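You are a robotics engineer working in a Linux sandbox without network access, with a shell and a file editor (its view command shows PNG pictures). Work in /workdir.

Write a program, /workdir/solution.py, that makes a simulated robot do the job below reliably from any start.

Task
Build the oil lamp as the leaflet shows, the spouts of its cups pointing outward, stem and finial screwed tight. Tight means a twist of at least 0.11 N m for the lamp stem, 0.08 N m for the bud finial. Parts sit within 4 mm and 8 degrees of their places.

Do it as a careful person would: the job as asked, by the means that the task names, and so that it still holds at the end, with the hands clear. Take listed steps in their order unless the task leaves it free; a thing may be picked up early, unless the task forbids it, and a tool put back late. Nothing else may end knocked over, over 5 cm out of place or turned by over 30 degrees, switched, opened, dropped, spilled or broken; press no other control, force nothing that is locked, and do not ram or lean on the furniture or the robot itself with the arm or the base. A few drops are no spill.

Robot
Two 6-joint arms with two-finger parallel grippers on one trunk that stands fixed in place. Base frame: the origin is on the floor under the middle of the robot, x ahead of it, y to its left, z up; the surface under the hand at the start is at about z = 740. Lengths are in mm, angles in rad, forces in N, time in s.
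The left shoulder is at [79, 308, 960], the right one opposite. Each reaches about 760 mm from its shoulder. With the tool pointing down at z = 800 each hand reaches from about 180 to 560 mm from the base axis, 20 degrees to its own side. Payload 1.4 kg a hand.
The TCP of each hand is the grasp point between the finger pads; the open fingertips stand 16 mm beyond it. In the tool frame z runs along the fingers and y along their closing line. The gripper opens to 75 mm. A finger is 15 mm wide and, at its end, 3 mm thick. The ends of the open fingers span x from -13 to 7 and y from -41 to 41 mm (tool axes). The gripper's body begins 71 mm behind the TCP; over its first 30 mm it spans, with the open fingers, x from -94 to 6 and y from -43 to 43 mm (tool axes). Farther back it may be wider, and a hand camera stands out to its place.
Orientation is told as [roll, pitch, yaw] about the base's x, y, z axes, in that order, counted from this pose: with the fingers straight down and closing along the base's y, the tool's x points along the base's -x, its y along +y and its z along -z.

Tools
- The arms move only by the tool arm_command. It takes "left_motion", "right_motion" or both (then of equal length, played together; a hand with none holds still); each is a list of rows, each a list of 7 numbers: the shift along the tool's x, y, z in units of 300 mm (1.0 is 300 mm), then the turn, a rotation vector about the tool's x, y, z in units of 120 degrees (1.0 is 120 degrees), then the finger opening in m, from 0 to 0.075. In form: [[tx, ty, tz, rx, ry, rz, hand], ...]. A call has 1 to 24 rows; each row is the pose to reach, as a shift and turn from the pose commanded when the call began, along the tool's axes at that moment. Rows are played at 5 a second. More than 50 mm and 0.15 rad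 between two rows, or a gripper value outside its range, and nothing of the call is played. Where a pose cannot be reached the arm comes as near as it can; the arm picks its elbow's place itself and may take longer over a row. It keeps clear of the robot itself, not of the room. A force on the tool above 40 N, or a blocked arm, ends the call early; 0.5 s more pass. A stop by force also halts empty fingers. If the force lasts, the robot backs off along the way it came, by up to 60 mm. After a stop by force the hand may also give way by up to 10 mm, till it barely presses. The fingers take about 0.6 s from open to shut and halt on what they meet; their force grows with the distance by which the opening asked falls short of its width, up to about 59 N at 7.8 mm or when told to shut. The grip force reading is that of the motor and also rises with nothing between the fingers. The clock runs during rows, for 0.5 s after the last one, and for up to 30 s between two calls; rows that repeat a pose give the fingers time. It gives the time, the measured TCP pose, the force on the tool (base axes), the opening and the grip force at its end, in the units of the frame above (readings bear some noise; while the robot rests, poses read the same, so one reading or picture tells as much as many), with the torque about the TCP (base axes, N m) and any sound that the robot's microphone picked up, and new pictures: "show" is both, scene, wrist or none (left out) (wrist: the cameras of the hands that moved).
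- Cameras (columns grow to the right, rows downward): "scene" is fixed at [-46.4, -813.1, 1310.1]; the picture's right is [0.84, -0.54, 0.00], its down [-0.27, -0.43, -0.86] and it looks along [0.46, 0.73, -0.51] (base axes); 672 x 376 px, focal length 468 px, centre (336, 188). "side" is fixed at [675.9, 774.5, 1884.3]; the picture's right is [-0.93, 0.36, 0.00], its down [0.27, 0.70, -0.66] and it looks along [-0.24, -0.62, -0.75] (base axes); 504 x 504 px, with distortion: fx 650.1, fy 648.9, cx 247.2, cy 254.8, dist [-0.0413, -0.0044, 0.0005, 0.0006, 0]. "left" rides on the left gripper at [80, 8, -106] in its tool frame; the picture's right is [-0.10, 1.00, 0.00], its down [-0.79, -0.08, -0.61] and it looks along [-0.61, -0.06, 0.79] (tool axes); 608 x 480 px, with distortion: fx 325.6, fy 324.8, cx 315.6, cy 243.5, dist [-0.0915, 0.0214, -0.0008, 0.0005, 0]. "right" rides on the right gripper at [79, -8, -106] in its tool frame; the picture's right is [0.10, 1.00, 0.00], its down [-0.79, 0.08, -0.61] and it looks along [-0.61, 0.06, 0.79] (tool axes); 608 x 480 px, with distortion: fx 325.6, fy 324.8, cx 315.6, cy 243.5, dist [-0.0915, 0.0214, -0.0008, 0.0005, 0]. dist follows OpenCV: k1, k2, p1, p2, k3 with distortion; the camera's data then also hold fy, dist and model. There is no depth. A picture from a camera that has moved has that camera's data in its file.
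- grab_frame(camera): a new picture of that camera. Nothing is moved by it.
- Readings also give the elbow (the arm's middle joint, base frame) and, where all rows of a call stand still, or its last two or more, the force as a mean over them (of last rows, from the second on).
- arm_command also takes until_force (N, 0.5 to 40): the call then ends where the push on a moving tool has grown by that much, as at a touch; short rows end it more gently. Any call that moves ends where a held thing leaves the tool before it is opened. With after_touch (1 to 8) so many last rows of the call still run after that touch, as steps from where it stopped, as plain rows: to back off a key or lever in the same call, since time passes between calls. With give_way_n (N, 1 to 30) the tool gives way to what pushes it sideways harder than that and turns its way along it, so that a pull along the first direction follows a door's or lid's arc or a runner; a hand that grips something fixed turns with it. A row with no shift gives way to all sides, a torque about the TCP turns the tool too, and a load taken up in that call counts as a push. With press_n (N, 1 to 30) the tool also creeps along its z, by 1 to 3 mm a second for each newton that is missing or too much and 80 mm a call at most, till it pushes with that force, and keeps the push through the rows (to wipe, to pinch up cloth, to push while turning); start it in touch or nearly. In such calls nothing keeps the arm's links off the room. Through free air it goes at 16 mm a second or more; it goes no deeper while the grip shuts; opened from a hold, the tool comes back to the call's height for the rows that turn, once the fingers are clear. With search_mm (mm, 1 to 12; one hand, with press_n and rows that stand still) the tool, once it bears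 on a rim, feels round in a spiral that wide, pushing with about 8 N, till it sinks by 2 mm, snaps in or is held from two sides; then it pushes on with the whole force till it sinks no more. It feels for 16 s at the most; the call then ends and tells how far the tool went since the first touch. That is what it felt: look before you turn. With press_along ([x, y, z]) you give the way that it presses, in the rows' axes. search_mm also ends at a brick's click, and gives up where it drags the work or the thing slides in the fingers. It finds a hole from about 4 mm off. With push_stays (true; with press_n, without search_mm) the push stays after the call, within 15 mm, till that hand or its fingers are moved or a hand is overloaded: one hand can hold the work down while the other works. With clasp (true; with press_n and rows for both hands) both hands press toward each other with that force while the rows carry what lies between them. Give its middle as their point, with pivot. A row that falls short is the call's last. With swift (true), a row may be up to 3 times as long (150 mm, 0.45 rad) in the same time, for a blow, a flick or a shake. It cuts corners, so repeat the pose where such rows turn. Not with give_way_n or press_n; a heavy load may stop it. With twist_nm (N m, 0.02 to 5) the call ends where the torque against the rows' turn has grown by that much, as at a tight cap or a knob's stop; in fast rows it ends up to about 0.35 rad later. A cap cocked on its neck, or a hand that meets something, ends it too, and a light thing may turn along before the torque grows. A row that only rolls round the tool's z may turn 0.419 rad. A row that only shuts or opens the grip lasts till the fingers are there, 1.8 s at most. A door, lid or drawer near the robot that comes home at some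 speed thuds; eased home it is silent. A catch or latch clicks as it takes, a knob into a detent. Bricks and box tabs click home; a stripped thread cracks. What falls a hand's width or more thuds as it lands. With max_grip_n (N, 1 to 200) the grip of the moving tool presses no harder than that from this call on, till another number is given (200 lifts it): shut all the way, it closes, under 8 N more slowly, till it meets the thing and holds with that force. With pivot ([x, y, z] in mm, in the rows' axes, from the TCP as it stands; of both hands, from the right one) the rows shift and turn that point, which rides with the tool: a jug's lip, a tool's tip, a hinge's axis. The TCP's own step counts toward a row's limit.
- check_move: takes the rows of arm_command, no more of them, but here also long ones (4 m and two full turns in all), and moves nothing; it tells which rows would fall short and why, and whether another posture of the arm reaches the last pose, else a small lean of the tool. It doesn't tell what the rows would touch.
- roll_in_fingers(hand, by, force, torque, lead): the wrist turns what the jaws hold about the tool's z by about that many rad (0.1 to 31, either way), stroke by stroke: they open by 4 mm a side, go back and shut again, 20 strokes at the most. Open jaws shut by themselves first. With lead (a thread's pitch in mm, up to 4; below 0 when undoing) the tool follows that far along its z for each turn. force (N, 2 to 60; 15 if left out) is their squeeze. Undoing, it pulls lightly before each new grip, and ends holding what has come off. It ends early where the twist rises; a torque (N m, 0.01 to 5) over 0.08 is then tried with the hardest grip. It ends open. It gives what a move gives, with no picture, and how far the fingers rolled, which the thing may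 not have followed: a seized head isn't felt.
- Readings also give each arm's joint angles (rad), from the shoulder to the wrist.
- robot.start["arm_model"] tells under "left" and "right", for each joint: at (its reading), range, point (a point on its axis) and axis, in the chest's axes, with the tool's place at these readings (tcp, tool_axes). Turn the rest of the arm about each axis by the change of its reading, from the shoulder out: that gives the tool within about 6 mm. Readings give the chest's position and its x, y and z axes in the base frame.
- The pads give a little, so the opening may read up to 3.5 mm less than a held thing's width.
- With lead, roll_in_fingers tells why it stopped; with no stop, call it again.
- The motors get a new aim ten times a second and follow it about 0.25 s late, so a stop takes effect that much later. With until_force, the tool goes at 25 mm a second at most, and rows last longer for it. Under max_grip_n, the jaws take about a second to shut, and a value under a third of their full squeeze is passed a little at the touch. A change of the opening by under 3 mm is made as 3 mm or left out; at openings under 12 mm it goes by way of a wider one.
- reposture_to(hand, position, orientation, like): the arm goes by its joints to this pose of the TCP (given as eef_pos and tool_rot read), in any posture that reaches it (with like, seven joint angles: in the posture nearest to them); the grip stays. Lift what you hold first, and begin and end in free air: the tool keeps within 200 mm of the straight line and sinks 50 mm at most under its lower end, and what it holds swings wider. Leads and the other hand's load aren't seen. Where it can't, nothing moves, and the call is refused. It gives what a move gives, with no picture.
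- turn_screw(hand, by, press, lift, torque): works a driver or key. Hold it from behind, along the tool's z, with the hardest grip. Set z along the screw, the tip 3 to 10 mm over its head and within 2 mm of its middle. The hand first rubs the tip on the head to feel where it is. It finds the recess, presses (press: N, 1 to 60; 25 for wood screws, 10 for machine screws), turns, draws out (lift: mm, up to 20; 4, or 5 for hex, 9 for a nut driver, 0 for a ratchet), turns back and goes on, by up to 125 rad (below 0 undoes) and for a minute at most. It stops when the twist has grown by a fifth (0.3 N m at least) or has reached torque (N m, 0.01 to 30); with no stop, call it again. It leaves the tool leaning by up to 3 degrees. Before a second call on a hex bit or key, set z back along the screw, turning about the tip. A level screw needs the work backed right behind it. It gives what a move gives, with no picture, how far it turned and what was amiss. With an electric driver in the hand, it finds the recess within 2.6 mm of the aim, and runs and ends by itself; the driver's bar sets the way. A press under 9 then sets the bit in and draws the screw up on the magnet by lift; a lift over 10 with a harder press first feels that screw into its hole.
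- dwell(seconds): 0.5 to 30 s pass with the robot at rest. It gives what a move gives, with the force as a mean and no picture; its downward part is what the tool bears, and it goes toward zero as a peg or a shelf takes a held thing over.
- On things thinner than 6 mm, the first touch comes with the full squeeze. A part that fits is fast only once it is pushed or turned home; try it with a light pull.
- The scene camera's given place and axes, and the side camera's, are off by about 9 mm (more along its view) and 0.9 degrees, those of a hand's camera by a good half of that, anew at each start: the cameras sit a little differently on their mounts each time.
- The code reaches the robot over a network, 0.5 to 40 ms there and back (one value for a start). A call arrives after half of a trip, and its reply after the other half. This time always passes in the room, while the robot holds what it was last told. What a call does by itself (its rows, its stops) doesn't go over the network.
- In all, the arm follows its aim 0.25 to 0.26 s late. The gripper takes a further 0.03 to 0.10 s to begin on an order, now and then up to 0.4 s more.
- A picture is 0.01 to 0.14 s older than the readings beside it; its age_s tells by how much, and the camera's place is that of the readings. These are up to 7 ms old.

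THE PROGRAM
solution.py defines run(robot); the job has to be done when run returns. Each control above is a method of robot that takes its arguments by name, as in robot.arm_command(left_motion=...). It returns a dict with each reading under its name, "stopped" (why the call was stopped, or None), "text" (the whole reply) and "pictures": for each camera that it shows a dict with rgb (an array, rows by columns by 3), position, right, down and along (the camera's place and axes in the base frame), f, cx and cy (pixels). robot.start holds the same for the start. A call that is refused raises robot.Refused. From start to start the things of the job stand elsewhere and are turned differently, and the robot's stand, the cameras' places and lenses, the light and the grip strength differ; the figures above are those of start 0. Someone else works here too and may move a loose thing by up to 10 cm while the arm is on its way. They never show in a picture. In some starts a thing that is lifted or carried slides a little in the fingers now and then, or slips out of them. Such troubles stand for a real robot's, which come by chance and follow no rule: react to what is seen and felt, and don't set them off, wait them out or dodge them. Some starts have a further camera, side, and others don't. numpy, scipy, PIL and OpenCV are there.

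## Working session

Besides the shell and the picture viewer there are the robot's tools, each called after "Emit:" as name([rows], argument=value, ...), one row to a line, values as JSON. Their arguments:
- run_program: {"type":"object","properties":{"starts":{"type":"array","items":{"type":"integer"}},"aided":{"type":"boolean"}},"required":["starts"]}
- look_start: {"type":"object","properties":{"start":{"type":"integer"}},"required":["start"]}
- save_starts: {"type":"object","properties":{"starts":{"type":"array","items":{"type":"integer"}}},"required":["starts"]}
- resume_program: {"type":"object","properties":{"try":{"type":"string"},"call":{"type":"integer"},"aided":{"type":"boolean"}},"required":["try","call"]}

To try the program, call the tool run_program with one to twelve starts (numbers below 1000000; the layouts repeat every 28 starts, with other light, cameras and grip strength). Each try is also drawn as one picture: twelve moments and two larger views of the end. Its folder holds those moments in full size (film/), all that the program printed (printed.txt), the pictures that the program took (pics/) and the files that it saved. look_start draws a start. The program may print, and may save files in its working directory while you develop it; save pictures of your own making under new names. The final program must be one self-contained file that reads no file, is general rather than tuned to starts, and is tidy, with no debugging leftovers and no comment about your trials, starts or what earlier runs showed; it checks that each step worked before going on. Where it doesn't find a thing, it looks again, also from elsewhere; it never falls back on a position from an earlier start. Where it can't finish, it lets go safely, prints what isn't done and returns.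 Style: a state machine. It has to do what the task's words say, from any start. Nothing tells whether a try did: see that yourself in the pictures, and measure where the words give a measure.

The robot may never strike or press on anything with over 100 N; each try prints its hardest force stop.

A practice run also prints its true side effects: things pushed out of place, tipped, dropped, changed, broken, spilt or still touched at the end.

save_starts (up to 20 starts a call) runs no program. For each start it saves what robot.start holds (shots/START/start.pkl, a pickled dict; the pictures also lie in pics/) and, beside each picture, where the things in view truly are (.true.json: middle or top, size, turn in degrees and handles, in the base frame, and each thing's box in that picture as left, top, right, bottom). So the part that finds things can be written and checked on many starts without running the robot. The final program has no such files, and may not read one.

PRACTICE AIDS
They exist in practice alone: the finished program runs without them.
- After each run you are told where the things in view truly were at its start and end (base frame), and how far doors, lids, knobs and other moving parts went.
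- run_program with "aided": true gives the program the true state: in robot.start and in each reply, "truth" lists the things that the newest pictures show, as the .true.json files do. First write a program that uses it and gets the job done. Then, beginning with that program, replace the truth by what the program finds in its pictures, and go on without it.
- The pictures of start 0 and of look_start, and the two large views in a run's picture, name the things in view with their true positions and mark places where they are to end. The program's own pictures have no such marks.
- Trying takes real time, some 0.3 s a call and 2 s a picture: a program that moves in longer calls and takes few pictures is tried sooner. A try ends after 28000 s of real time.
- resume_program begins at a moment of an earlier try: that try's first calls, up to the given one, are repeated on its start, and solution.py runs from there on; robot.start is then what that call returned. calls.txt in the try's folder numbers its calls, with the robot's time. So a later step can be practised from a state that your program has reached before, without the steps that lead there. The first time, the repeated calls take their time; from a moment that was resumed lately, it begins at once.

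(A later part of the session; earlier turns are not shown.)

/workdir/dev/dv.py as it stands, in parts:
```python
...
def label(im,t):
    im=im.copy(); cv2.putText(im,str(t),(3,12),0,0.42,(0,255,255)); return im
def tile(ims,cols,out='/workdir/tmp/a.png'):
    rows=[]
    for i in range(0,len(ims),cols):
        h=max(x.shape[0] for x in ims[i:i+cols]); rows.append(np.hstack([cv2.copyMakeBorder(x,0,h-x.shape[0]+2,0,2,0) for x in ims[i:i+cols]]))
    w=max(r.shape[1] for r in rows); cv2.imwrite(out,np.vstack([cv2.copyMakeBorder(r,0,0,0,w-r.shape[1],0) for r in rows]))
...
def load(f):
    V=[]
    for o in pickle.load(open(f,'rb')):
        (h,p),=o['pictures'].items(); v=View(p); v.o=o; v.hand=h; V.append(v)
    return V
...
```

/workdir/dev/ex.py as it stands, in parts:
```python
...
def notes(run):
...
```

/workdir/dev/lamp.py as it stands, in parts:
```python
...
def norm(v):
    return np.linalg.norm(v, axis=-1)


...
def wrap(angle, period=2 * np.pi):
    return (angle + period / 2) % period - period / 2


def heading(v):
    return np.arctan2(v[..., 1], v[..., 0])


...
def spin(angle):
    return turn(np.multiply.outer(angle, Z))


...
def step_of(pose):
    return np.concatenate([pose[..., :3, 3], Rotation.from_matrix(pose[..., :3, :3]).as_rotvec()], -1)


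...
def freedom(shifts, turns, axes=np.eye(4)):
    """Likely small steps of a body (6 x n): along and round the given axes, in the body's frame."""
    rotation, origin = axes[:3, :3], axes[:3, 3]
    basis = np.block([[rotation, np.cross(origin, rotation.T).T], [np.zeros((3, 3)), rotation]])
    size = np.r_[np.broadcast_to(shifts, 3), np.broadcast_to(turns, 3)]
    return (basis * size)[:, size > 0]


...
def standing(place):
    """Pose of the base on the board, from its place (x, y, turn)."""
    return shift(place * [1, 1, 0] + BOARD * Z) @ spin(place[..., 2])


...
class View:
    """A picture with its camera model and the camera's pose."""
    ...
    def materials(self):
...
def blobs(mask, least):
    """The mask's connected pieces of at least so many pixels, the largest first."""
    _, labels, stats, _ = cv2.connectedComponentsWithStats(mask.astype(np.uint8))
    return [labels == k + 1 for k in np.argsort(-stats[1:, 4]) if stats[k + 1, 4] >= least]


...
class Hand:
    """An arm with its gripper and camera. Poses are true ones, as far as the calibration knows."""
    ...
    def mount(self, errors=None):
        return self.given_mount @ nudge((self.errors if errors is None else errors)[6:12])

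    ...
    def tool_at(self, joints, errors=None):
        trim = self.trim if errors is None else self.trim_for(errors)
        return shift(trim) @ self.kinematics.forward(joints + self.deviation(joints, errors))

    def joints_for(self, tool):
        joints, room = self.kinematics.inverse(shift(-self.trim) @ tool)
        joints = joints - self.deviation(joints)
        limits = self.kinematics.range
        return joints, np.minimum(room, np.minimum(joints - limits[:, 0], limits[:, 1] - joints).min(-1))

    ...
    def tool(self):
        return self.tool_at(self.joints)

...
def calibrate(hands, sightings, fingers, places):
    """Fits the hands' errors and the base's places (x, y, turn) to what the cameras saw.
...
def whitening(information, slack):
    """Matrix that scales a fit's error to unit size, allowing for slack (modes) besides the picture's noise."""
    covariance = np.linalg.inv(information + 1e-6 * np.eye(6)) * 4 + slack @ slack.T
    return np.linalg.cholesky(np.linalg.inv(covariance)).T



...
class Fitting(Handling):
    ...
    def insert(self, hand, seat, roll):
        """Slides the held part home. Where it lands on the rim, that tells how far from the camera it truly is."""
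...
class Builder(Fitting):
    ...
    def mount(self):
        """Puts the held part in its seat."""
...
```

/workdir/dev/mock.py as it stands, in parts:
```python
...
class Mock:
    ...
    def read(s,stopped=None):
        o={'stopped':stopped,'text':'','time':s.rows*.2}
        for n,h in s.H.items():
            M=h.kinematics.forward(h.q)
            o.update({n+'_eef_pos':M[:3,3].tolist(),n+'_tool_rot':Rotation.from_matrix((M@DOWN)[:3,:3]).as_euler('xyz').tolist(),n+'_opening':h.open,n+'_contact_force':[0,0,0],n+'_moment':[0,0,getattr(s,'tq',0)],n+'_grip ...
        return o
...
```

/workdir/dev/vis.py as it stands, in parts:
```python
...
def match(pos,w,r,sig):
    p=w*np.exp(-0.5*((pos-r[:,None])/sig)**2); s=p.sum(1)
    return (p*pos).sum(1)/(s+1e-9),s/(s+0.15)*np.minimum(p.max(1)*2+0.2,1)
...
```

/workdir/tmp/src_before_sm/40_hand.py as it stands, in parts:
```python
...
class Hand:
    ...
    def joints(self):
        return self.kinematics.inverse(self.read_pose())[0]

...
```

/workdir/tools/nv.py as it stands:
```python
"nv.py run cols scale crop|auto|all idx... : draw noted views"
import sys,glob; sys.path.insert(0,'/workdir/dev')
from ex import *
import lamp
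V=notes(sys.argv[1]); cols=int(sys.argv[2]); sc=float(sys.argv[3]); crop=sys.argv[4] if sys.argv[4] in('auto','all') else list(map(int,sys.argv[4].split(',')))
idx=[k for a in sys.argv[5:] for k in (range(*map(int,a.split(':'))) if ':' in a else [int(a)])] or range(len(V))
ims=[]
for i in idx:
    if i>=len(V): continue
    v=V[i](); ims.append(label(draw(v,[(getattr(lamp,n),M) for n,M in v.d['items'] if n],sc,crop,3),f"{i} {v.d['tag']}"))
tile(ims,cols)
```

View /workdir/tmp/b.png

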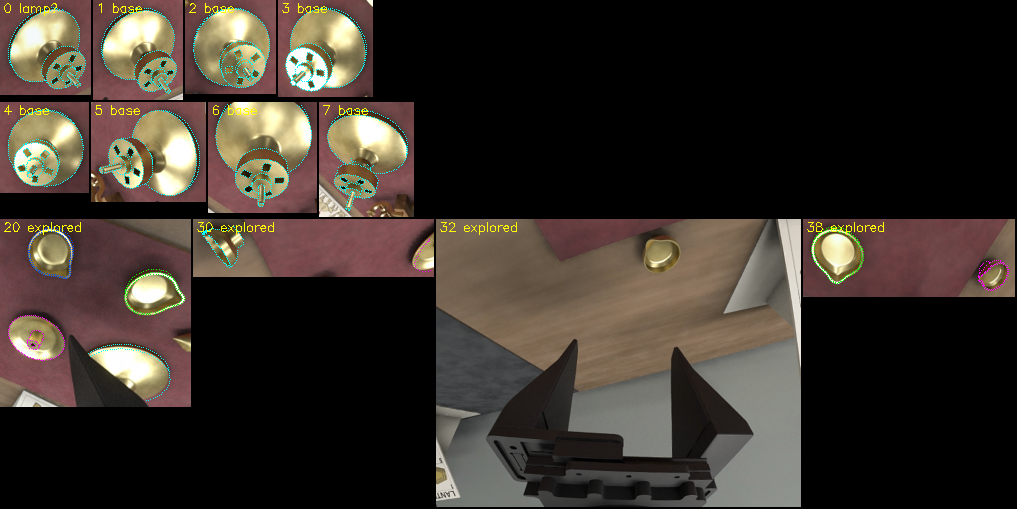

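```bash
cd /workdir && cat > tmp/felt.py <<'E'
import sys; sys.path.insert(0,'/workdir/dev')
from ex import *
V=notes(sys.argv[1]); idx=[k for a in sys.argv[2:] for k in (range(*map(int,a.split(':'))) if ':' in a else [int(a)])]
ims=[]
for i in idx:
    v=V[i](); im=v.rgb.copy(); m=np.zeros(im.shape[:2],bool)
    for b in blobs(v.materials.felt,3000): m|=b
    im[m]=(0.5*im[m]+[0,100,0]).astype(np.uint8)
    ims.append(label(cv2.resize(im,None,fx=.5,fy=.5,interpolation=cv2.INTER_AREA),f"{i} {v.d['tag']}"))
    print(i,v.joints.round(2),v.tool[:3,3].round())
tile(ims,5)
E
python tmp/felt.py 047_start163 0:15 20 27 30 32 33
```

```text
0 [0.53 0.37 1.54 1.03 1.57 1.03] [381. -68. 944.]
1 [0.65 0.39 1.58 0.75 1.55 1.  ] [390.   2. 936.]
2 [0.63 0.88 0.69 1.41 1.56 1.66] [439.  49. 960.]
3 [ 0.72  0.54  1.38  0.9   1.57 -1.41] [438.  -3. 937.]
4 [ 0.72  0.99  0.55  1.51  1.57 -1.77] [471.  17. 940.]
5 [ 0.7   0.21  2.06  0.37  1.55 -1.8 ] [406. -48. 913.]
6 [ 0.65  0.83  0.88  1.09  1.52 -0.14] [458.  13. 934.]
7 [ 0.67  0.32  1.84  0.47  1.52 -0.45] [396. -33. 905.]
8 [ 0.55  0.74  1.08  1.12  1.56 -0.  ] [449.  59. 911.]
9 [0.56 0.01 2.16 0.3  1.62 0.01] [381. 112. 914.]
10 [0.47 0.52 1.47 0.91 1.59 1.64] [453.  61. 910.]
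11 [0.48 0.86 0.86 1.39 1.6  1.65] [473.  49. 913.]
12 [ 0.67  0.55  1.44  0.92  1.63 -1.65] [457.  62. 907.]
13 [ 0.65  0.89  0.81  1.4   1.61 -1.67] [478.  51. 911.]
14 [ 0.67 -0.01  2.24  0.25  1.68 -1.67] [407. 111. 931.]
20 [0.84 0.59 1.5  0.59 1.59 1.14] [366. -88. 883.]
27 [ 0.52  0.5   1.59  0.59  1.63 -0.42] [470. 103. 883.]
30 [-0.17 -0.09  2.34  0.56  1.52  0.33] [ 327. -329.  881.]
32 [0.02 1.16 0.54 1.15 1.53 0.35] [ 601. -264.  861.]
33 [ 0.6   0.47  1.41  1.02  1.61 -1.04] [434. 102. 936.]
```

View /workdir/tmp/a.png

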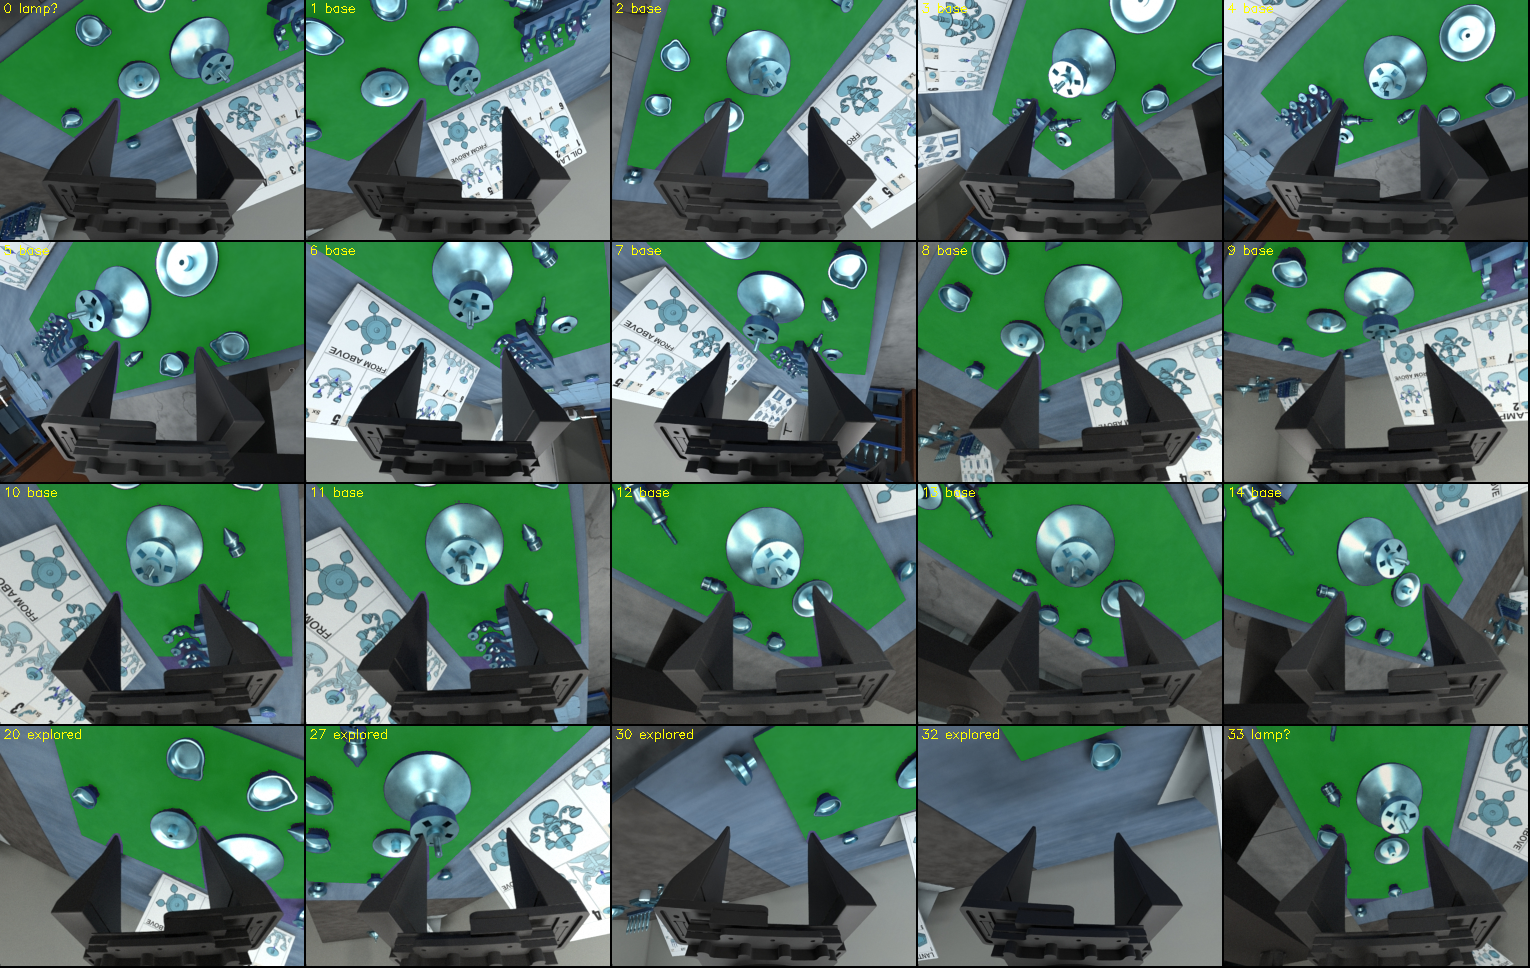

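```bash
cd /workdir && sed -n 1,200p dev/ex.py | grep -n "def notes" -A16; cat > tmp/cal.py <<'E'
import sys,glob; sys.path.insert(0,'/workdir/dev')
from ex import *
run=sys.argv[1]; V=notes(run); st=int(run.split('start')[1])%28
class R: start=pickle.load(open(f'/workdir/shots/{st}/start.pkl','rb'))
name=sys.argv[2]; h=Hand(R,name); idx=list(map(int,sys.argv[3].split(','))); use=list(map(int,sys.argv[4].split(',')))
S={}
for i in idx:
    v=V[i](); pose=v.d['items'][0][1]; f=fit(v,BASE,pose,freedom(1,.005),searches=0)
    tw=heading(f.pose[:3,0]); un=spin(wrap(tw,SLOTS[1])-tw); pose=f.pose@un; ax=np.kron(np.eye(2),un[:3,:3])
    S[i]=(h,0,v.joints,inv(v.pose)@pose,whitening(ax.T@f.information@ax,freedom(.5,.15*DEG,inv(pose)@v.tool)))
pl=[np.array([475,50,0.])]
for _ in range(4): pl=calibrate([h],[S[i] for i in use],[],pl)
print(h.errors[:6]/DEG,h.errors[6:9],pl)
for i in idx:
    s=S[i]; M=h.tool_at(s[2])@h.mount()@s[3]; e=step_of(inv(standing(pl[0]))@M)
    # joint change that explains it
    tool=standing(pl[0])@inv(s[3])@inv(h.mount()); q=h.joints_for(tool)[0]
    print(i,e[:3].round(1),(e[3:]/DEG).round(1),'dq',((q-s[2])/DEG).round(1))
E
python tmp/cal.py 047_start163 right 1,2,3,4,5,6,7 1,2,3,6,7; grep -c . runs/047_start163/calls.txt; head -30 runs/047_start163/calls.txt | tr '\n' ';'
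```

```text
100:def notes(run):
101-    import glob
102-    f=open((glob.glob(f'/workdir/runs/{run}*')+glob.glob(f'/workdir/mock/{run}'))[0]+'/notes.pkl','rb'); out=[]
103-    def mk(d):
104-        v=View({**d['pic'],'rgb':cv2.imdecode(d['pic']['jpg'],1)},d['pose']); v.tool=d['tool']; v.joints=d['joints']; v.opening=d['opening']; v.last_row=345; v.blockers=[(finger_shape(v.opening),v.tool)]; v.d=d; return v
105-    while True:
106-        try: d=pickle.load(f)
107-        except EOFError: return out
108-        out.append(lambda d=d: mk(d))
109-def bench27(robot,cls):
110-    now=robot.start; robot.start=pickle.load(open('/workdir/shots/27/start.pkl','rb')); w=cls(robot); robot.start=now
111-    for h in w.hands: h.reply=now; h.aim=h.joints; h.asked=h.reading('opening') if h.reading('gripper_force')<8 else 0
112-    w.hands[0].errors,p,_,_=pickle.load(open('/workdir/tmp/cal27.pkl','rb')); w.away={w.hands[1]}; w.hands=w.hands[:1]
113-    b=w.bench; b.lamp=Part(BASES,base_pose(p)); b.board=shift(p[0]-10,p[1],749)@spin(p[2]); w.site=Site(p,p)
114-    b.fitted=[Part(ARMS,shift(19.5,0,HUB_TOP)@turn(2*DEG*Y))]
115-    b.loose=[Part(ARMS,b.board@M) for M in RACK_SEATS[1:]]
116-    def put(k,x,y,az=0,lean=0): b.loose.append(Part(k,k.resting(spin(az*DEG)@turn(Y*lean*DEG),np.array([x-5,y-2,749.]))))
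[ 0.    0.4  -0.27 -5.09  1.26  3.71] [-1.4  -0.57 -6.75] [array([480.18,  51.67,  -0.02])]
1 [-1.3  0.5 -0.5] [0.1 0.  0.2] dq [-0.   0.1 -0.3  0.2  0.2  0.2]
2 [ 0.7 -1.   0.3] [-0.3 -0.   0. ] dq [-0.  -0.8  1.6 -1.  -0.3  0.1]
3 [ 0.5 -0.2  0.6] [ 0.1 -0.4  0.1] dq [ 0.   0.6 -1.   0.8 -0.1  0.2]
4 [-16.2 -18.3 -19.2] [-2.5  2.7 -0.1] dq [ 0.3  0.5 -4.4  0.3 -0.   0.2]
5 [29.5 24.2 41.4] [ 3.6 -3.5 -0.3] dq [ 0.4 -0.   4.4  0.6  0.4 -0.2]
6 [-0.2 -0.2 -0.1] [ 0.   0.2 -0.1] dq [ 0.1 -0.3  0.5 -0.3  0.1 -0.1]
7 [0.3 1.  0.1] [ 0.2 -0.1 -0.2] dq [-0.1  0.  -0.2  0.4 -0.1 -0.3]
577
1 0.8 s reposture_to;2 2.7 s arm_command;3 3.5 s reposture_to;4 5.2 s arm_command;5 5.4 s grab_frame;6 5.6 s grab_frame;7 7.2 s arm_command;8 7.4 s grab_frame;9 10.3 s arm_command;10 10.5 s grab_frame;11 10.7 s grab_frame;12 10.9 s grab_frame;13 11.1 s grab_frame;14 17.5 s arm_command;15 17.7 s grab_frame;16 17.9 s grab_frame;17 19.9 s arm_command;18 20.1 s grab_frame;19 20.2 s grab_frame;20 20.4 s grab_frame;21 20.6 s grab_frame;22 23.4 s arm_command;23 23.6 s grab_frame;24 23.8 s grab_frame;25 27.9 s arm_command;26 28.1 s grab_frame;27 28.3 s grab_frame;28 31.0 s arm_command;29 31.1 s grab_frame;30 31.3 s grab_frame;
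```

```bash
cd /workdir && head -32 runs/047_start163/out.txt | cut -c1-140; ls runs/047_start163/pics | head -40 | tr '\n' ' '; cat runs/047_start163/pics/$(ls runs/047_start163/pics | grep json | sed -n 12p)
```

```text
0s STATE survey
1s     moving [-0.55 0.47 0.05][-0.13 -0.07 0.18]
1s fingers right 0.76 [-0.71 0.08 -8.06][-0.23 0.11 0.41]
1s lamp?#0 0.73 330
1s fingers right 0.74 [-0.65 -0.06 -8.03][-0.28 0.09 0.41]
2s base#1 right 0.72 347 [ 2.91 -7.41 -20.04][-3.5  3.93 0.47]
2s     moving [ 0.05 2.84 -3.43][-0.71 0.09 0.23]
2s     moving [-0.18 -1.75 1.74][ 0.47 -0.05 0.09]
2s     moving [-0.22 -0.75 0.87][ 0.25 -0.05 0.03]
2s fingers right 0.70 [-0.63 0.14 -8. ][-0.19 0.09 0.42]
3s base#2 right 0.60 385 [ 1.75 -0.93 3.88][ 0.23 0.53 -0.29]
3s     moving [ 0.25 -0.  0.07][-0.03 -0.04 -0.27]
4s base#3 right 0.73 388 [1.25 1.63 0.85][ 0.5 -0.44 0.19]
4s     moving [-0.31 2.14 4.64][-0.99 -0.3 -0.25]
4s     moving [-0.17 1.96 -0.19][-0.43 -0.05 -0.05]
4s     moving [ 0.19 -0.69 0. ][ 0.2  0.04 -0.04]
5s base#4 right 0.68 384 [-17.13 -17.77 -19.93][-2.26 3.16 -0.24]
5s     moving [-0.18 3.42 0.83][-0.26 -0.03 -0.11]
5s base#5 right 0.70 373 [39.34 43.6 40.56][ 3.92 -3.41 0.96]
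6s     moving [ 0.83 -0.08 0.2 ][-0.08 0.01 0.22]
6s base#6 right 0.67 354 [-36.25 -29.94  4.38][0.02 0.46 1.13]
7s     moving [-0.72 -0.89 -0.01][ 0.11 -0.41 -0.2 ]
7s base#7 right 0.67 364 [ 2.05 0.35 -5.34][0.27 0.43 0.01]
8s errors right [-0.0, -0.38, -1.06, -3.51, 1.51, 3.8] [-0.76 0.1 -7.92][-0.2  0.13 0.4 ] [-0.   -0.06  0.13 -0.01] [ 0.   -0.01 -1.57] [480
8s fingers left 0.70 [-0.31 -1.63 -4.1 ][ 0.06 -0.44 0.32]
9s base#8 left 0.60 452 [ 4.38 -2.01 2.81][ 0.88 -2.97 0.34]
10s     moving [-1.51 -0.07 0.34][ 0.01 -0.57 0.11]
10s fingers left 0.72 [-0.38 -1.73 -3.94][ 0.06 -0.41 0.31]
11s base#9 left 0.61 368 [ 1.13 -2.81 -0.7 ][ 0.21 -0.25 0.11]
12s     moving [ 0.11 0.62 -0.16][-0.15 -0.02 -0.38]
12s fingers left 0.67 [-0.94 -1.68 -4.24][ 0.02 -0.18 0.32]
13s base#10 left 0.63 464 [0.03 0.08 0.02][ 0.35 -0.06 0.3 ]
000_left.json 000_left.png 000_right.json 000_right.png 000_scene.json 000_scene.png 000_side.json 000_side.png 006_right.json 006_right.png 007_right.json 007_right.png 009_right.json 009_right.png 012_right.json 012_right.png 013_right.json 013_right.png 014_right.json 014_right.png 015_right.json 015_right.png 018_right.json 018_right.png 019_right.json 019_right.png 021_right.json 021_right.png 022_right.json 022_right.png 023_right.json 023_right.png 024_right.json 024_right.png 027_right.json 027_right.png 028_right.json 028_right.png 030_right.json 030_right.png {"position": [469.6, -101.9, 1025.3], "right": [-0.7551, -0.5769, -0.3114], "down": [-0.6267, 0.4958, 0.6011], "along": [-0.1924, 0.6492, -0.736], "f": 325.6, "cx": 315.6, "cy": 243.5, "fy": 324.8, "dist": [-0.0915, 0.0214, -0.0008, 0.0005, 0], "model": "radial", "age_s": 0.045}
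```

```bash
cd /workdir && cat >> tmp/cal.py <<'E'
import json
from PIL import Image
d=glob.glob(f'runs/{run}*')[0]
for f,ref in zip(sys.argv[5].split(','),sys.argv[6].split(',')):
    j=json.load(open(f'{d}/pics/{f}_{name}.json')); j['rgb']=np.array(Image.open(f'{d}/pics/{f}_{name}.png').convert('RGB')); v=View(j); v.last_row=345
    v.pose=np.eye(4); g=S[int(ref)][3]
    ft=fit(v,BASE,g,freedom(5,.02),searches=3)
    print(f,j['age_s'],j['position'],j['along'],round(ft.score,2),step_of(inv(g)@ft.pose).round(2))
E
python tmp/cal.py 047_start163 right 1,2,3,4,5,6,7 1,2,3,6,7 021,022,023,024,027,028 4,4,4,4,5,5 | tail -6; python - <<'E'
import pickle,numpy as np
np.set_printoptions(precision=3,suppress=True,linewidth=200)
f=open('/workdir/runs/047_start163/moves.pkl','rb')
for i in range(9):
    n,path,aims,j,hold,p=pickle.load(f); print(n,len(aims),'goal',path[-1],'aim',aims[-1],'got',j)
E
```

```text
021 0.035 [537.5, -43.5, 1043.1] [-0.4587, 0.3764, -0.8048] 0.68 [-12.11 -11.69 -15.87  -0.03   0.03   0.  ]
022 0.025 [536.7, -44.3, 1043.0] [-0.4634, 0.3719, -0.8043] 0.68 [ -8.97  -8.6  -11.44  -0.02   0.02  -0.  ]
023 0.025 [537.0, -44.1, 1043.1] [-0.4614, 0.3734, -0.8048] 0.67 [-4.49 -4.33 -5.34 -0.01  0.01  0.  ]
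024 0.038 [537.1, -44.1, 1043.1] [-0.461, 0.3738, -0.8049] 0.68 [-0.01  0.   -0.    0.   -0.   -0.  ]
027 0.034 [440.2, -133.1, 1002.6] [-0.2269, 0.5842, -0.7792] 0.69 [ 7.38  7.03 10.54  0.01 -0.01  0.  ]
028 0.024 [440.5, -132.8, 1003.1] [-0.2259, 0.5853, -0.7787] 0.7 [-0.02 -0.04  0.05  0.    0.   -0.  ]
left 8 goal [-1.017  0.089  1.652  1.4    1.571 -0.057] aim [-1.024  0.103  1.639  1.408  1.563 -0.048] got [-1.019  0.09   1.653  1.398  1.571 -0.085]
right 6 goal [0.534 0.366 1.54  1.025 1.567 1.03 ] aim [0.527 0.38  1.527 1.015 1.559 1.039] got [0.53  0.366 1.537 1.029 1.571 1.026]
right 3 goal [0.645 0.396 1.578 0.749 1.549 0.997] aim [0.651 0.41  1.585 0.739 1.541 0.988] got [0.65  0.391 1.577 0.758 1.551 1.003]
right 7 goal [0.638 0.893 0.711 1.419 1.564 1.668] aim [0.631 0.907 0.698 1.427 1.572 1.677] got [0.636 0.882 0.698 1.409 1.565 1.659]
right 24 goal [ 0.722  0.538  1.386  0.896  1.571 -1.411] aim [ 0.728  0.517  1.393  0.886  1.579 -1.42 ] got [ 0.725  0.543  1.381  0.899  1.568 -1.401]
right 4 goal [ 0.721  0.955  0.574  1.493  1.564 -1.767] aim [ 0.714  0.969  0.561  1.501  1.565 -1.776] got [ 0.717  0.973  0.561  1.495  1.575 -1.759]
right 6 goal [ 0.704  0.214  2.026  0.369  1.556 -1.801] aim [ 0.697  0.193  2.033  0.359  1.548 -1.81 ] got [ 0.702  0.213  2.053  0.372  1.555 -1.796]
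right 14 goal [ 0.652  0.836  0.88   1.093  1.518 -0.133] aim [ 0.645  0.85   0.867  1.101  1.51  -0.124] got [ 0.649  0.833  0.871  1.094  1.523 -0.145]
right 5 goal [ 0.672  0.319  1.816  0.464  1.525 -0.452] aim [ 0.678  0.298  1.823  0.454  1.53  -0.461] got [ 0.676  0.32   1.831  0.478  1.523 -0.44 ]
```

```bash
cd /workdir && python - <<'E'
import glob,re,pickle,numpy as np
for d in sorted(glob.glob('runs/04[2-7]*')):
    try: L=open(d+'/out.txt').read().split('\n')
    except: continue
    n={'left':0,'right':0}; out=[]
    for l in L:
        m=re.match(r'\d+s base#(\d+) (\w+) (\S+) \d+ \[(.*?)\]\[(.*?)\]',l)
        if m:
            n[m[2]]+=1; s=np.array(m[4].split(),float); r=np.array(m[5].split(),float)
            if n[m[2]]>2 and np.linalg.norm(s)>6: out.append(f'{m[2][0]}{n[m[2]]} {s.round()} {r.round(1)}')
    f=open(d+'/moves.pkl','rb'); sp=[]
    while True:
        try: x=pickle.load(f)
        except EOFError: break
        sp.append(abs(np.diff(x[2],axis=0)).max(0))
    sp=np.array(sp)
    print(d[5:],'max row',sp.max(0).round(2)[1:4],'n>.18',(sp[:,2]>.18).sum(),'first16',sp[:18,2].max().round(2),out)
E
```

```text
042_start103 max row [0.15 0.21 0.17] n>.18 1 first16 0.21 []
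042_start40 max row [0.18 0.27 0.25] n>.18 4 first16 0.27 []
042_start49 max row [0.18 0.3  0.23] n>.18 3 first16 0.3 []
042_start57 max row [0.19 0.34 0.25] n>.18 5 first16 0.34 ['r3 [ 3. -5.  1.] [ 0.2  0.1 -0.4]']
042_start71 max row [0.2  0.31 0.23] n>.18 9 first16 0.31 []
042_start82 max row [0.18 0.3  0.22] n>.18 6 first16 0.3 ['r4 [ 9.  0. 13.] [ 0.1 -1.1 -0.6]']
043_start100 max row [0.18 0.27 0.25] n>.18 5 first16 0.27 []
043_start104 max row [0.19 0.31 0.24] n>.18 10 first16 0.31 []
043_start106 max row [0.19 0.31 0.26] n>.18 4 first16 0.31 []
043_start109 max row [0.21 0.38 0.29] n>.18 4 first16 0.38 []
043_start110 max row [0.16 0.27 0.21] n>.18 4 first16 0.27 ['r3 [ 3. -7.  2.] [ 0.4 -0.1 -0.2]', 'r6 [12.  8. 11.] [ 1.3 -1.9  0. ]']
043_start131 max row [0.18 0.29 0.23] n>.18 7 first16 0.21 []
043_start93 max row [0.18 0.24 0.19] n>.18 3 first16 0.24 []
043_start94 max row [0.2  0.33 0.26] n>.18 4 first16 0.33 []
046_start114 max row [0.23 0.33 0.25] n>.18 6 first16 0.33 []
046_start116 max row [0.19 0.34 0.26] n>.18 9 first16 0.34 []
046_start118 max row [0.2  0.3  0.22] n>.18 2 first16 0.3 []
046_start120 max row [0.2  0.23 0.18] n>.18 4 first16 0.23 []
046_start121 max row [0.19 0.31 0.26] n>.18 6 first16 0.22 []
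046_start122 max row [0.18 0.31 0.26] n>.18 5 first16 0.31 []
046_start123 max row [0.19 0.24 0.19] n>.18 4 first16 0.24 []
046_start125 max row [0.15 0.24 0.2 ] n>.18 3 first16 0.24 []
046_start126 max row [0.18 0.24 0.18] n>.18 4 first16 0.24 []
046_start134 max row [0.19 0.33 0.25] n>.18 3 first16 0.33 []
047_start142 max row [0.21 0.32 0.25] n>.18 8 first16 0.32 []
047_start143 max row [0.17 0.28 0.22] n>.18 3 first16 0.28 []
047_start146 max row [0.2  0.31 0.24] n>.18 6 first16 0.31 ['l5 [ 16. -12.  17.] [-1.7 -2.4 -0.3]', 'l6 [-11.  11.  -0.] [0.  0.2 0.4]']
047_start157 max row [0.18 0.26 0.22] n>.18 6 first16 0.26 []
047_start158 max row [0.21 0.32 0.25] n>.18 9 first16 0.32 []
047_start162 max row [0.19 0.32 0.25] n>.18 7 first16 0.32 []
047_start163 max row [0.2  0.33 0.26] n>.18 9 first16 0.33 ['r4 [-17. -18. -20.] [-2.3  3.2 -0.2]', 'r5 [39. 44. 41.] [ 3.9 -3.4  1. ]', 'r6 [-36. -30.   4.] [0.  0.5 1.1]']
047_start164 max row [0.19 0.29 0.24] n>.18 6 first16 0.29 []
```

```bash
cd /workdir && python - <<'E'
import glob,re,pickle,numpy as np
rows=[]
for d in sorted(glob.glob('runs/04[2-7]*')):
    try: L=open(d+'/out.txt').read().split('\n')
    except: continue
    f=open(d+'/moves.pkl','rb'); M=[]
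    for i in range(24):
        try: M.append(pickle.load(f))
        except EOFError: break
    g=open(d+'/notes.pkl','rb'); N=[pickle.load(g) for i in range(16)]
    n={'left':0,'right':0}
    for l in L:
        m=re.match(r'\d+s base#(\d+) (\w+) (\S+) \d+ \[(.*?)\]\[(.*?)\]',l)
        if m and int(m[1])<16:
            n[m[2]]+=1; s=np.array(m[4].split(),float); r=np.array(m[5].split(),float)
            j=N[int(m[1])]['joints']; x=min(M,key=lambda x:abs(x[3]-j).max()+9*(x[0]!=m[2]))
            st=np.diff(x[2],axis=0)
            if n[m[2]]>3: rows.append((abs(st[:,2]).max(),np.hypot(*r[:2]),d[5:],m[2],n[m[2]],st[-1].round(2),len(st)))
rows.sort(key=lambda r:-r[0])
for r in rows[:34]: print(round(r[0],2),round(r[1],1),*r[2:])
a=np.array([r[:2] for r in rows])
for lo,hi in((0,.05),(.05,.1),(.1,.15),(.15,.2),(.2,.25),(.25,.4)):
    k=(a[:,0]>=lo)&(a[:,0]<hi); print(lo,hi,k.sum(),np.percentile(a[k,1],[50,90,100]).round(2))
E
```

```text
0.38 0.3 043_start109 left 6 [ 0.01 -0.21  0.38 -0.29  0.01  0.01] 2
0.34 0.3 046_start116 right 6 [-0.01  0.19 -0.34  0.26 -0.01 -0.  ] 2
0.34 0.3 042_start57 left 7 [ 0.01 -0.19  0.34 -0.25  0.01  0.01] 2
0.33 0.5 046_start134 right 4 [-0.01 -0.19  0.33 -0.25  0.   -0.01] 4
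0.33 0.5 047_start163 left 6 [-0.01  0.2  -0.33  0.26 -0.02 -0.01] 2
0.32 0.1 047_start142 left 6 [ 0.   -0.19  0.32 -0.25  0.01  0.01] 2
0.32 0.1 047_start158 right 7 [-0.01 -0.19  0.32 -0.25 -0.02 -0.01] 2
0.32 0.1 046_start114 right 5 [ 0.    0.21 -0.32  0.25  0.02 -0.  ] 5
0.32 0.3 047_start142 left 4 [ 0.01  0.18 -0.32  0.24  0.02  0.01] 2
0.31 0.3 046_start114 left 6 [ 0.   -0.18  0.31 -0.24  0.01  0.01] 2
0.31 0.4 043_start104 left 6 [ 0.01  0.19 -0.31  0.24  0.02  0.01] 2
0.31 3.0 047_start146 left 5 [ 0.    0.2  -0.31  0.24 -0.01  0.01] 5
0.31 0.4 047_start163 left 4 [ 0.01  0.17 -0.31  0.24  0.02  0.  ] 2
0.31 0.4 043_start109 left 5 [-0.01  0.16 -0.31  0.26 -0.01 -0.  ] 4
0.31 0.5 046_start122 left 7 [-0.01  0.15 -0.31  0.26 -0.02 -0.01] 2
0.3 0.3 046_start116 right 7 [-0.   -0.19  0.3  -0.24  0.01 -0.01] 5
0.3 0.1 046_start118 right 6 [-0.02  0.2  -0.3   0.22 -0.01 -0.02] 2
0.3 0.1 042_start71 left 5 [ 0.01  0.17 -0.3   0.23  0.01  0.01] 2
0.29 5.2 047_start163 right 5 [-0.   -0.16  0.29 -0.23 -0.   -0.01] 5
0.29 0.3 047_start163 left 7 [ 0.   -0.19  0.29 -0.24  0.02 -0.  ] 5
0.29 0.4 043_start104 left 7 [ 0.   -0.19  0.29 -0.23 -0.01  0.  ] 5
0.29 0.0 047_start164 right 6 [ 0.01 -0.19  0.29 -0.23 -0.01  0.01] 3
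0.28 0.5 047_start158 left 4 [-0.01  0.16 -0.28  0.23 -0.01 -0.  ] 4
0.28 0.3 043_start104 left 4 [-0.01  0.16 -0.28  0.23 -0.02 -0.01] 2
0.28 0.5 042_start71 right 6 [-0.    0.18 -0.28  0.17  0.   -0.  ] 3
0.28 0.8 047_start143 right 4 [-0.01 -0.17  0.28 -0.22 -0.   -0.01] 4
0.28 3.9 047_start163 right 4 [-0.    0.15 -0.28  0.21 -0.   -0.12] 3
0.27 0.8 043_start100 right 5 [-0.   -0.18  0.27 -0.2  -0.01  0.06] 6
0.27 0.2 043_start106 right 7 [ 0.01  0.14 -0.27  0.26  0.01 -0.01] 2
0.27 0.4 042_start40 left 4 [ 0.01  0.16 -0.27  0.22  0.01  0.  ] 4
0.27 0.3 046_start114 left 7 [-0.02 -0.18  0.27 -0.22  0.   -0.02] 3
0.26 1.1 042_start82 right 4 [-0.01 -0.16  0.26 -0.21  0.01  0.01] 4
0.26 0.2 043_start100 left 4 [-0.01  0.13 -0.26  0.25 -0.02  0.01] 2
0.26 0.1 047_start146 left 7 [ 0.01 -0.17  0.26 -0.19 -0.    0.09] 4
0 0.05 94 [0.28 0.62 0.97]
0.05 0.1 54 [0.29 0.6  1.07]
0.1 0.15 28 [0.27 0.45 0.57]
0.15 0.2 22 [0.29 0.56 2.27]
0.2 0.25 23 [0.22 0.48 0.53]
0.25 0.4 34 [0.33 1.   5.2 ]
```

```bash
cd /workdir && grep -n "does not\|STATE mount\|seat " runs/047_start142/out.txt | cut -c1-120 | sed -n 20,70p
```

```text
655:81s seat cup left 3 0.48 0.00 1.21
743:89s STATE mount
744:89s seat cup left 1 0.38 0.00 11.54
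806:100s STATE mount
807:100s seat cup right 0 0.50 0.00 1.90
1063:mount: the cup does not go into its seat
1078:recover: the cup does not sit in its place
1089:119s STATE mount
1090:119s seat cup right 0 0.47 0.00 2.10
1281:mount: the cup does not go into its seat
1291:131s STATE mount
1292:131s seat cup right 0 0.48 0.00 1.53
1350:143s STATE mount
1351:143s seat cup right 0 0.48 0.00 1.45
1494:mount: the cup does not go into its seat
1505:155s STATE mount
1506:155s seat cup right 0 0.47 0.00 1.24
1692:mount: the cup does not go into its seat
1702:168s STATE mount
1703:168s seat cup right 0 0.64 0.00 3.55
1718:169s STATE mount
1719:169s seat cup right 0 0.46 0.00 1.95
1931:mount: the cup does not go into its seat
1942:182s STATE mount
1943:182s seat cup right 0 0.47 0.00 1.69
2135:mount: the cup does not go into its seat
2146:194s STATE mount
2147:194s seat cup right 0 0.47 0.00 2.25
2163:196s STATE mount
2164:196s seat cup right 0 0.49 0.00 1.77
2329:mount: the cup does not go into its seat
2340:208s STATE mount
2341:208s seat cup right 0 0.50 0.00 1.66
2545:mount: the cup does not go into its seat
2556:219s STATE mount
2557:219s seat cup right 0 0.49 0.00 1.68
```

```bash
cd /workdir && sed -n '780,1090p' runs/047_start142/out.txt | grep -v "tap\|moving" | cut -c1-130 | awk '!/fitted.* arm/ || NR%4==0' | head -120
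```

```text
91s fitted#289 cup 1 0.61 210 [0.12 0.02 0.25][-0.09 0.15 -0.21]
91s spout [  0.   -30.51 -28.63 -33.95]
91s STATE choose
91s STATE plan
91s plan cup [ 279.65 -388.37  753.44] right True -54.00 1.46 0.00 1.15 0
91s STATE turn
91s stroke stem left 3.36 7.86 1.00
92s lamp#290 0.50 1473 [-0.33 -3.25 0.21][-0.  -0.07 -0.06]
92s at grasp [ 5.11 -0.56 1.78][-0.09 0.53 0.11] [-0.7, 0.1, 1.2]
92s grip 22.50
92s swept [0.09, -0.08, 0.61] [5.9, -5.2, 2.0]
94s lamp#291 0.43 1608 [-7.32 6.45 0.54][ -0.48 -0.24 -15.6 ]
94s turned -60.00 [-0.77 -2.62  0.  ] -71.88 [0.26 0.05 0.64]
94s STATE choose
94s STATE plan
94s plan cup [ 279.65 -388.37  753.44] right True 0.00 0.09 0.00 0.04 0
94s STATE pick
94s examine#292 cup 0.46 [-1.37 -1.21 -0.43][-0.12 0.72 1.27]
96s retilt#293 cup 0.46 0.46 [ 279.91 -386.76  753.09] 0.86 26.62
99s retilt#294 cup 0.46 0.44 [ 279.94 -387.13  753.28] 1.56 40.77
99s anew#295 cup 0.46 [ 280.11 -386.7   753.06] 0.18
99s refind#296 cup 0.49 224 [-0.47 -0.37 0.35][ 0.22 -0.37 0.41]
99s at grasp [-0.43 -0.66 2.22][ 0.47 0.01 -0.17] [-0.3, -0.7, 2.0]
99s grip 39.90
100s held#297 0.48 0.48 242 [-0.74 -0.05 -0.24][-0.07 -0.05 -0.1 ]
100s STATE mount
100s seat cup right 0 0.50 0.00 1.90
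100s held#298 0.58 0.58 242 [ 0.13 -0.02 -0.11][ 0.3  0.02 -0.12]
100s lamp#299 0.38 898 [-2.15 -2.33 0.72][ 0.12 0.47 -0.4 ]
101s sight#302 0.41 0.56 [-1.7  0.24 20.89][-0.05 -1.79 -0.45] [0.7, 0.4, -1.4]
101s   miss [3.41 0.04] 0.45 12.33
101s sight#304 0.41 0.56 [-1.25 4.32 20.98][ 0.96 -2.04 -0.4 ] [1.3, 0.3, -0.4]
101s   miss [-0.65 -0.44] 0.41 12.42
101s sight#306 0.42 0.56 [-1.25 4.4 20.92][ 0.84 -2.04 -0.37] [0.2, -0.7, -0.6]
101s   miss [-0.74 -0.47] 0.39 12.37
102s fitted#307 arm 0 0.43 215 [-0.19 0.05 -0.25][0.78 1.21 0.05]
102s sight#308 0.41 0.57 [-1.41 4.59 21.04][ 0.6 -1.96 -0.24] [-2.6, -0.7, -1.1]
102s   miss [-0.92 -0.69] 0.26 12.51
102s sight#310 0.41 0.57 [-1.34 4.02 21.45][ 0.77 -2.16 -0.34] [-2.5, -0.4, -0.7]
102s   miss [-0.26 -0.4 ] 0.35 12.90
102s sight#312 0.43 0.57 [-1.59 1.25 15.45][-0.01 1.08 -0.38] [3.2, -0.4, 10.4]
102s fitted#313 arm 0 0.41 216 [-0.27 0.09 -0.35][0.71 1.41 0.07]
102s sight#314 0.43 0.57 [ 0.9  2.49 17.27][ 0.24 0.58 -0.33] [0.1, -0.1, -0.6]
102s   miss [-0.07  1.6 ] 0.33 8.66
103s sight#316 0.43 0.57 [-0.81 4.47 17.71][ 0.46 1.05 -0.07] [-1.4, -0.7, -1.6]
103s   miss [-1.75 -0.56] 0.06 9.18
103s sight#318 0.43 0.58 [-0.68 3.64 17.92][ 0.33 0.96 -0.16] [-0.1, 0.0, -0.5]
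103s   miss [-0.84 -0.18] 0.15 9.38
103s sight#320 0.43 0.58 [-1.3  3.52 18.21][ 0.26 1.18 -0.13] [1.6, 0.3, -0.7]
103s   miss [-0.57 -0.74] 0.12 9.69
103s fitted#321 arm 0 0.42 209 [-0.31 0.16 -0.33][ 0.91 1.4 -0.09]
103s sight#322 0.44 0.57 [-1.04 3.67 18.09][ 0.25 1.13 -0.01] [-2.3, -1.0, -1.4]
103s   miss [-0.87 -0.58] 0.01 9.56
104s sight#324 0.45 0.58 [-0.87 1.05 15.63][ 0.37 0.79 -0.2 ] [2.9, 0.1, 11.6]
104s sight#326 0.42 0.58 [ 0.02 3.45 18.86][0.79 0.56 0.13] [-0.1, -0.7, -1.3]
104s   miss [-0.77  0.52] -0.14 10.29
104s fitted#327 arm 0 0.44 214 [-0.32 0.07 -0.24][0.63 1.18 0.11]
104s sight#328 0.43 0.57 [-0.43 3.75 18.98][ 1.08 0.72 -0.11] [0.1, 0.6, -1.3]
104s   miss [-0.83  0.1 ] 0.10 10.41
104s sight#330 0.43 0.57 [-1.15 4.25 19.56][ 0.84 0.75 -0.03] [-1.1, -1.2, -1.0]
104s   miss [-1.06 -0.63] 0.02 11.04
105s sight#332 0.42 0.56 [-1.1  4.28 19.55][0.94 0.72 0.07] [-2.9, 0.1, -0.4]
105s   miss [-1.18 -0.64] -0.08 11.02
105s sight#334 0.42 0.57 [-1.26 3.93 19.9 ][ 1.24 0.67 -0.18] [-2.3, -0.2, -1.5]
105s   miss [-0.62 -0.59] 0.17 11.36
105s fitted#335 arm 0 0.43 205 [-0.57 0.18 -0.51][0.88 1.65 0.14]
105s sight#336 0.43 0.56 [-1.13 1.76 15.51][ 0.3  0.52 -0.05] [3.0, -0.4, 11.0]
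106s sight#338 0.44 0.58 [-0.92 -1.43 16.12][-0.47 0.58 -0.12] [0.0, 0.3, -1.3]
106s   miss [ 3.87 -0.8 ] 0.12 7.57
106s sight#340 0.41 0.58 [-0.42 -0.09 16.63][ 0.58 0.07 -0.85] [-1.9, 0.0, 0.1]
106s   miss [ 3.08 -0.27] 0.85 8.08
106s fitted#341 arm 0 0.45 211 [-0.25 0.14 -0.26][0.75 1.18 0.98]
106s sight#342 0.41 0.57 [-0.06 2.68 16.44][ 1.01 0.58 -0.13] [0.2, -0.1, 1.8]
106s   miss [-0.15 -0.94] 0.12 7.90
106s sight#344 0.42 0.57 [ 0.05 3.52 17.11][1.47 0.34 0.21] [1.1, 0.7, -0.1]
106s   miss [-1.08 -1.05] -0.21 8.57
107s sight#346 0.43 0.58 [ 0.78 3.75 17.2 ][ 1.54 -0.14 0.18] [0.2, 0.7, 0.1]
107s   miss [-1.41 -0.32] -0.18 8.65
107s sight#348 0.44 0.57 [ 0.59 1.04 15.81][ 1.32 -0.18 -0.09] [1.0, -0.7, 9.8]
107s lamp#349 0.39 938 [1.78 0.53 1.25][-0.04 -0.03 -0.13]
108s lamp#350 0.39 938 [1.78 0.52 1.24][-0.05 -0.03 -0.13]
108s sight#352 0.39 0.57 [-0.14 7.42 18.67][1.03 0.42 0.54] [-2.4, -0.5, 0.3]
108s   miss [-5.12  0.59] -0.54 10.14
108s fitted#353 arm 0 0.40 217 [-0.34 0.46 -0.17][0.76 1.05 0.05]
108s sight#354 0.42 0.56 [-1.46 6.25 19.25][ 0.86 1.14 -0.23] [-3.1, -1.4, -0.9]
108s   miss [-3.16 -0.19] 0.22 10.70
108s sight#356 0.43 0.58 [-1.63 2.98 19.86][ 0.4  1.09 -0.41] [-0.9, -0.9, -0.5]
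108s   miss [0.27 0.55] 0.41 11.28
109s sight#358 0.42 0.57 [-2.17 4.43 19.76][ 0.24 1.36 -0.3 ] [-2.3, -1.0, -1.8]
109s   miss [-1.05 -0.37] 0.30 11.23
109s sight#360 0.43 0.57 [-2.02 4.41 20.14][ 0.45 1.32 -0.21] [0.1, 0.7, -0.2]
109s   miss [-1.08 -0.19] 0.21 11.59
109s fitted#361 arm 0 0.43 200 [-0.31 0.41 -0.35][0.78 1.84 0.31]
109s sight#362 0.42 0.58 [-2.11 2.28 15.72][ 0.7  0.73 -0.66] [2.5, 0.3, 11.5]
109s sight#364 0.42 0.57 [ 1.92 3.23 17.52][ 0.97 0.01 -0.3 ] [-2.1, -1.0, -1.4]
109s   miss [0.3  2.73] 0.30 8.88
110s sight#366 0.42 0.55 [-0.98 5.56 18.04][ 1.36 0.9 -0.23] [-1.0, -0.1, -1.0]
110s   miss [-1.37 -0.67] 0.22 9.50
110s fitted#367 arm 0 0.40 215 [-0.29 0.43 -0.29][0.84 1.23 0.09]
110s sight#368 0.41 0.57 [-0.82 4.87 18.1 ][ 1.13 0.91 -0.26] [-1.8, -0.5, -1.0]
110s   miss [-0.66 -0.31] 0.25 9.56
110s sight#370 0.41 0.57 [-0.93 4.81 18.35][ 1.21 0.68 -0.42] [-1.1, -0.6, -0.4]
110s   miss [-0.44 -0.3 ] 0.41 9.81
110s sight#372 0.42 0.57 [-0.82 4.95 18.32][ 1.17 0.8 -0.29] [-1.2, 0.1, -1.0]
110s   miss [-0.68 -0.29] 0.28 9.78
111s sight#374 0.42 0.59 [-1.  4.65 15.6 ][ 1.67 0.74 -0.48] [1.9, -0.5, 10.8]
111s sight#376 0.42 0.58 [ 2.03 2.55 19.59][ 0.79 -0.01 -0.06] [-3.0, 0.2, -0.2]
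111s   miss [-1.23  2.55] 0.06 10.98
111s sight#378 0.42 0.57 [-0.94 3.38 20.27][ 1.03 0.85 -0.02] [-0.1, 0.6, -1.4]
111s   miss [-1.39 -0.51] 0.01 11.73
111s sight#380 0.42 0.56 [-1.15 2.56 20.51][ 0.89 0.96 -0.21] [-1.7, -0.4, -1.2]
111s   miss [-0.38 -0.44] 0.20 11.97
112s fitted#381 arm 0 0.39 211 [-0.23 0.38 -0.24][0.58 1.21 0.15]
112s sight#382 0.43 0.57 [-1.16 2.57 20.48][ 0.93 0.96 -0.04] [-1.4, -0.9, -1.0]
112s   miss [-0.52 -0.52] 0.03 11.94
112s sight#384 0.41 0.56 [-0.83 3.31 20.27][ 0.89 0.9 -0.15] [1.8, 0.8, -0.7]
112s   miss [-1.23 -0.36] 0.15 11.73
112s sight#386 0.44 0.57 [-0.62 -0.85 15.3 ][ 0.23 -0.03 -0.64] [2.3, -0.4, 10.9]
mount: the cup does not go into its seat
112s STATE recover
```

```bash
cd /workdir && python tools/nv.py 047_start142 3 0.8 0,0,608,400 290 291 299 302 312 349; grep -n "turned\|swept\|screwed" runs/047_start142/out.txt | cut -c1-150
```

```text
531:64s screwed 3.01 [-1.27 0.85 -0.93][-0.65 -0.35 0.09] [0.24, -0.39, 0.06] [1.2, 2.4, -0.7]
535:65s screwed 2.34 [ 0.58 -0.98 0.07][-0.05 0.06 -0.14] [0.21, -0.54, 0.03] [2.7, 2.9, 0.3]
539:66s screwed 1.85 [-0.15 0.12 -0.13][ 0.  -0.02 -0.06] [-0.07, -0.15, 0.07] [4.5, 6.0, 0.9]
543:67s screwed 1.17 [ 0.27 -0.09 0.16][ 0.02 0.02 -0.01] [0.08, -0.31, 0.07] [3.7, 4.6, 0.2]
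547:69s screwed 0.60 [-0.02 0.07 -0.24][-0.02 -0.01 0. ] [0.05, -0.3, 0.06] [4.6, 4.3, 0.7]
551:70s screwed 0.11 [ 0.03 -0.17 0.13][-0.02 0.03 -0.04] [-0.13, 0.13, 0.05] [4.7, 6.0, 0.5]
556:73s screwed -0.65 [0.19 0.07 0.5 ][ 0.05 -0.03 -4.35] [0.04, -0.03, 0.48] [1.9, 1.4, -0.7]
790:92s swept [0.09, -0.08, 0.61] [5.9, -5.2, 2.0]
793:94s turned -60.00 [-0.77 -2.62  0.  ] -71.88 [0.26 0.05 0.64]
```

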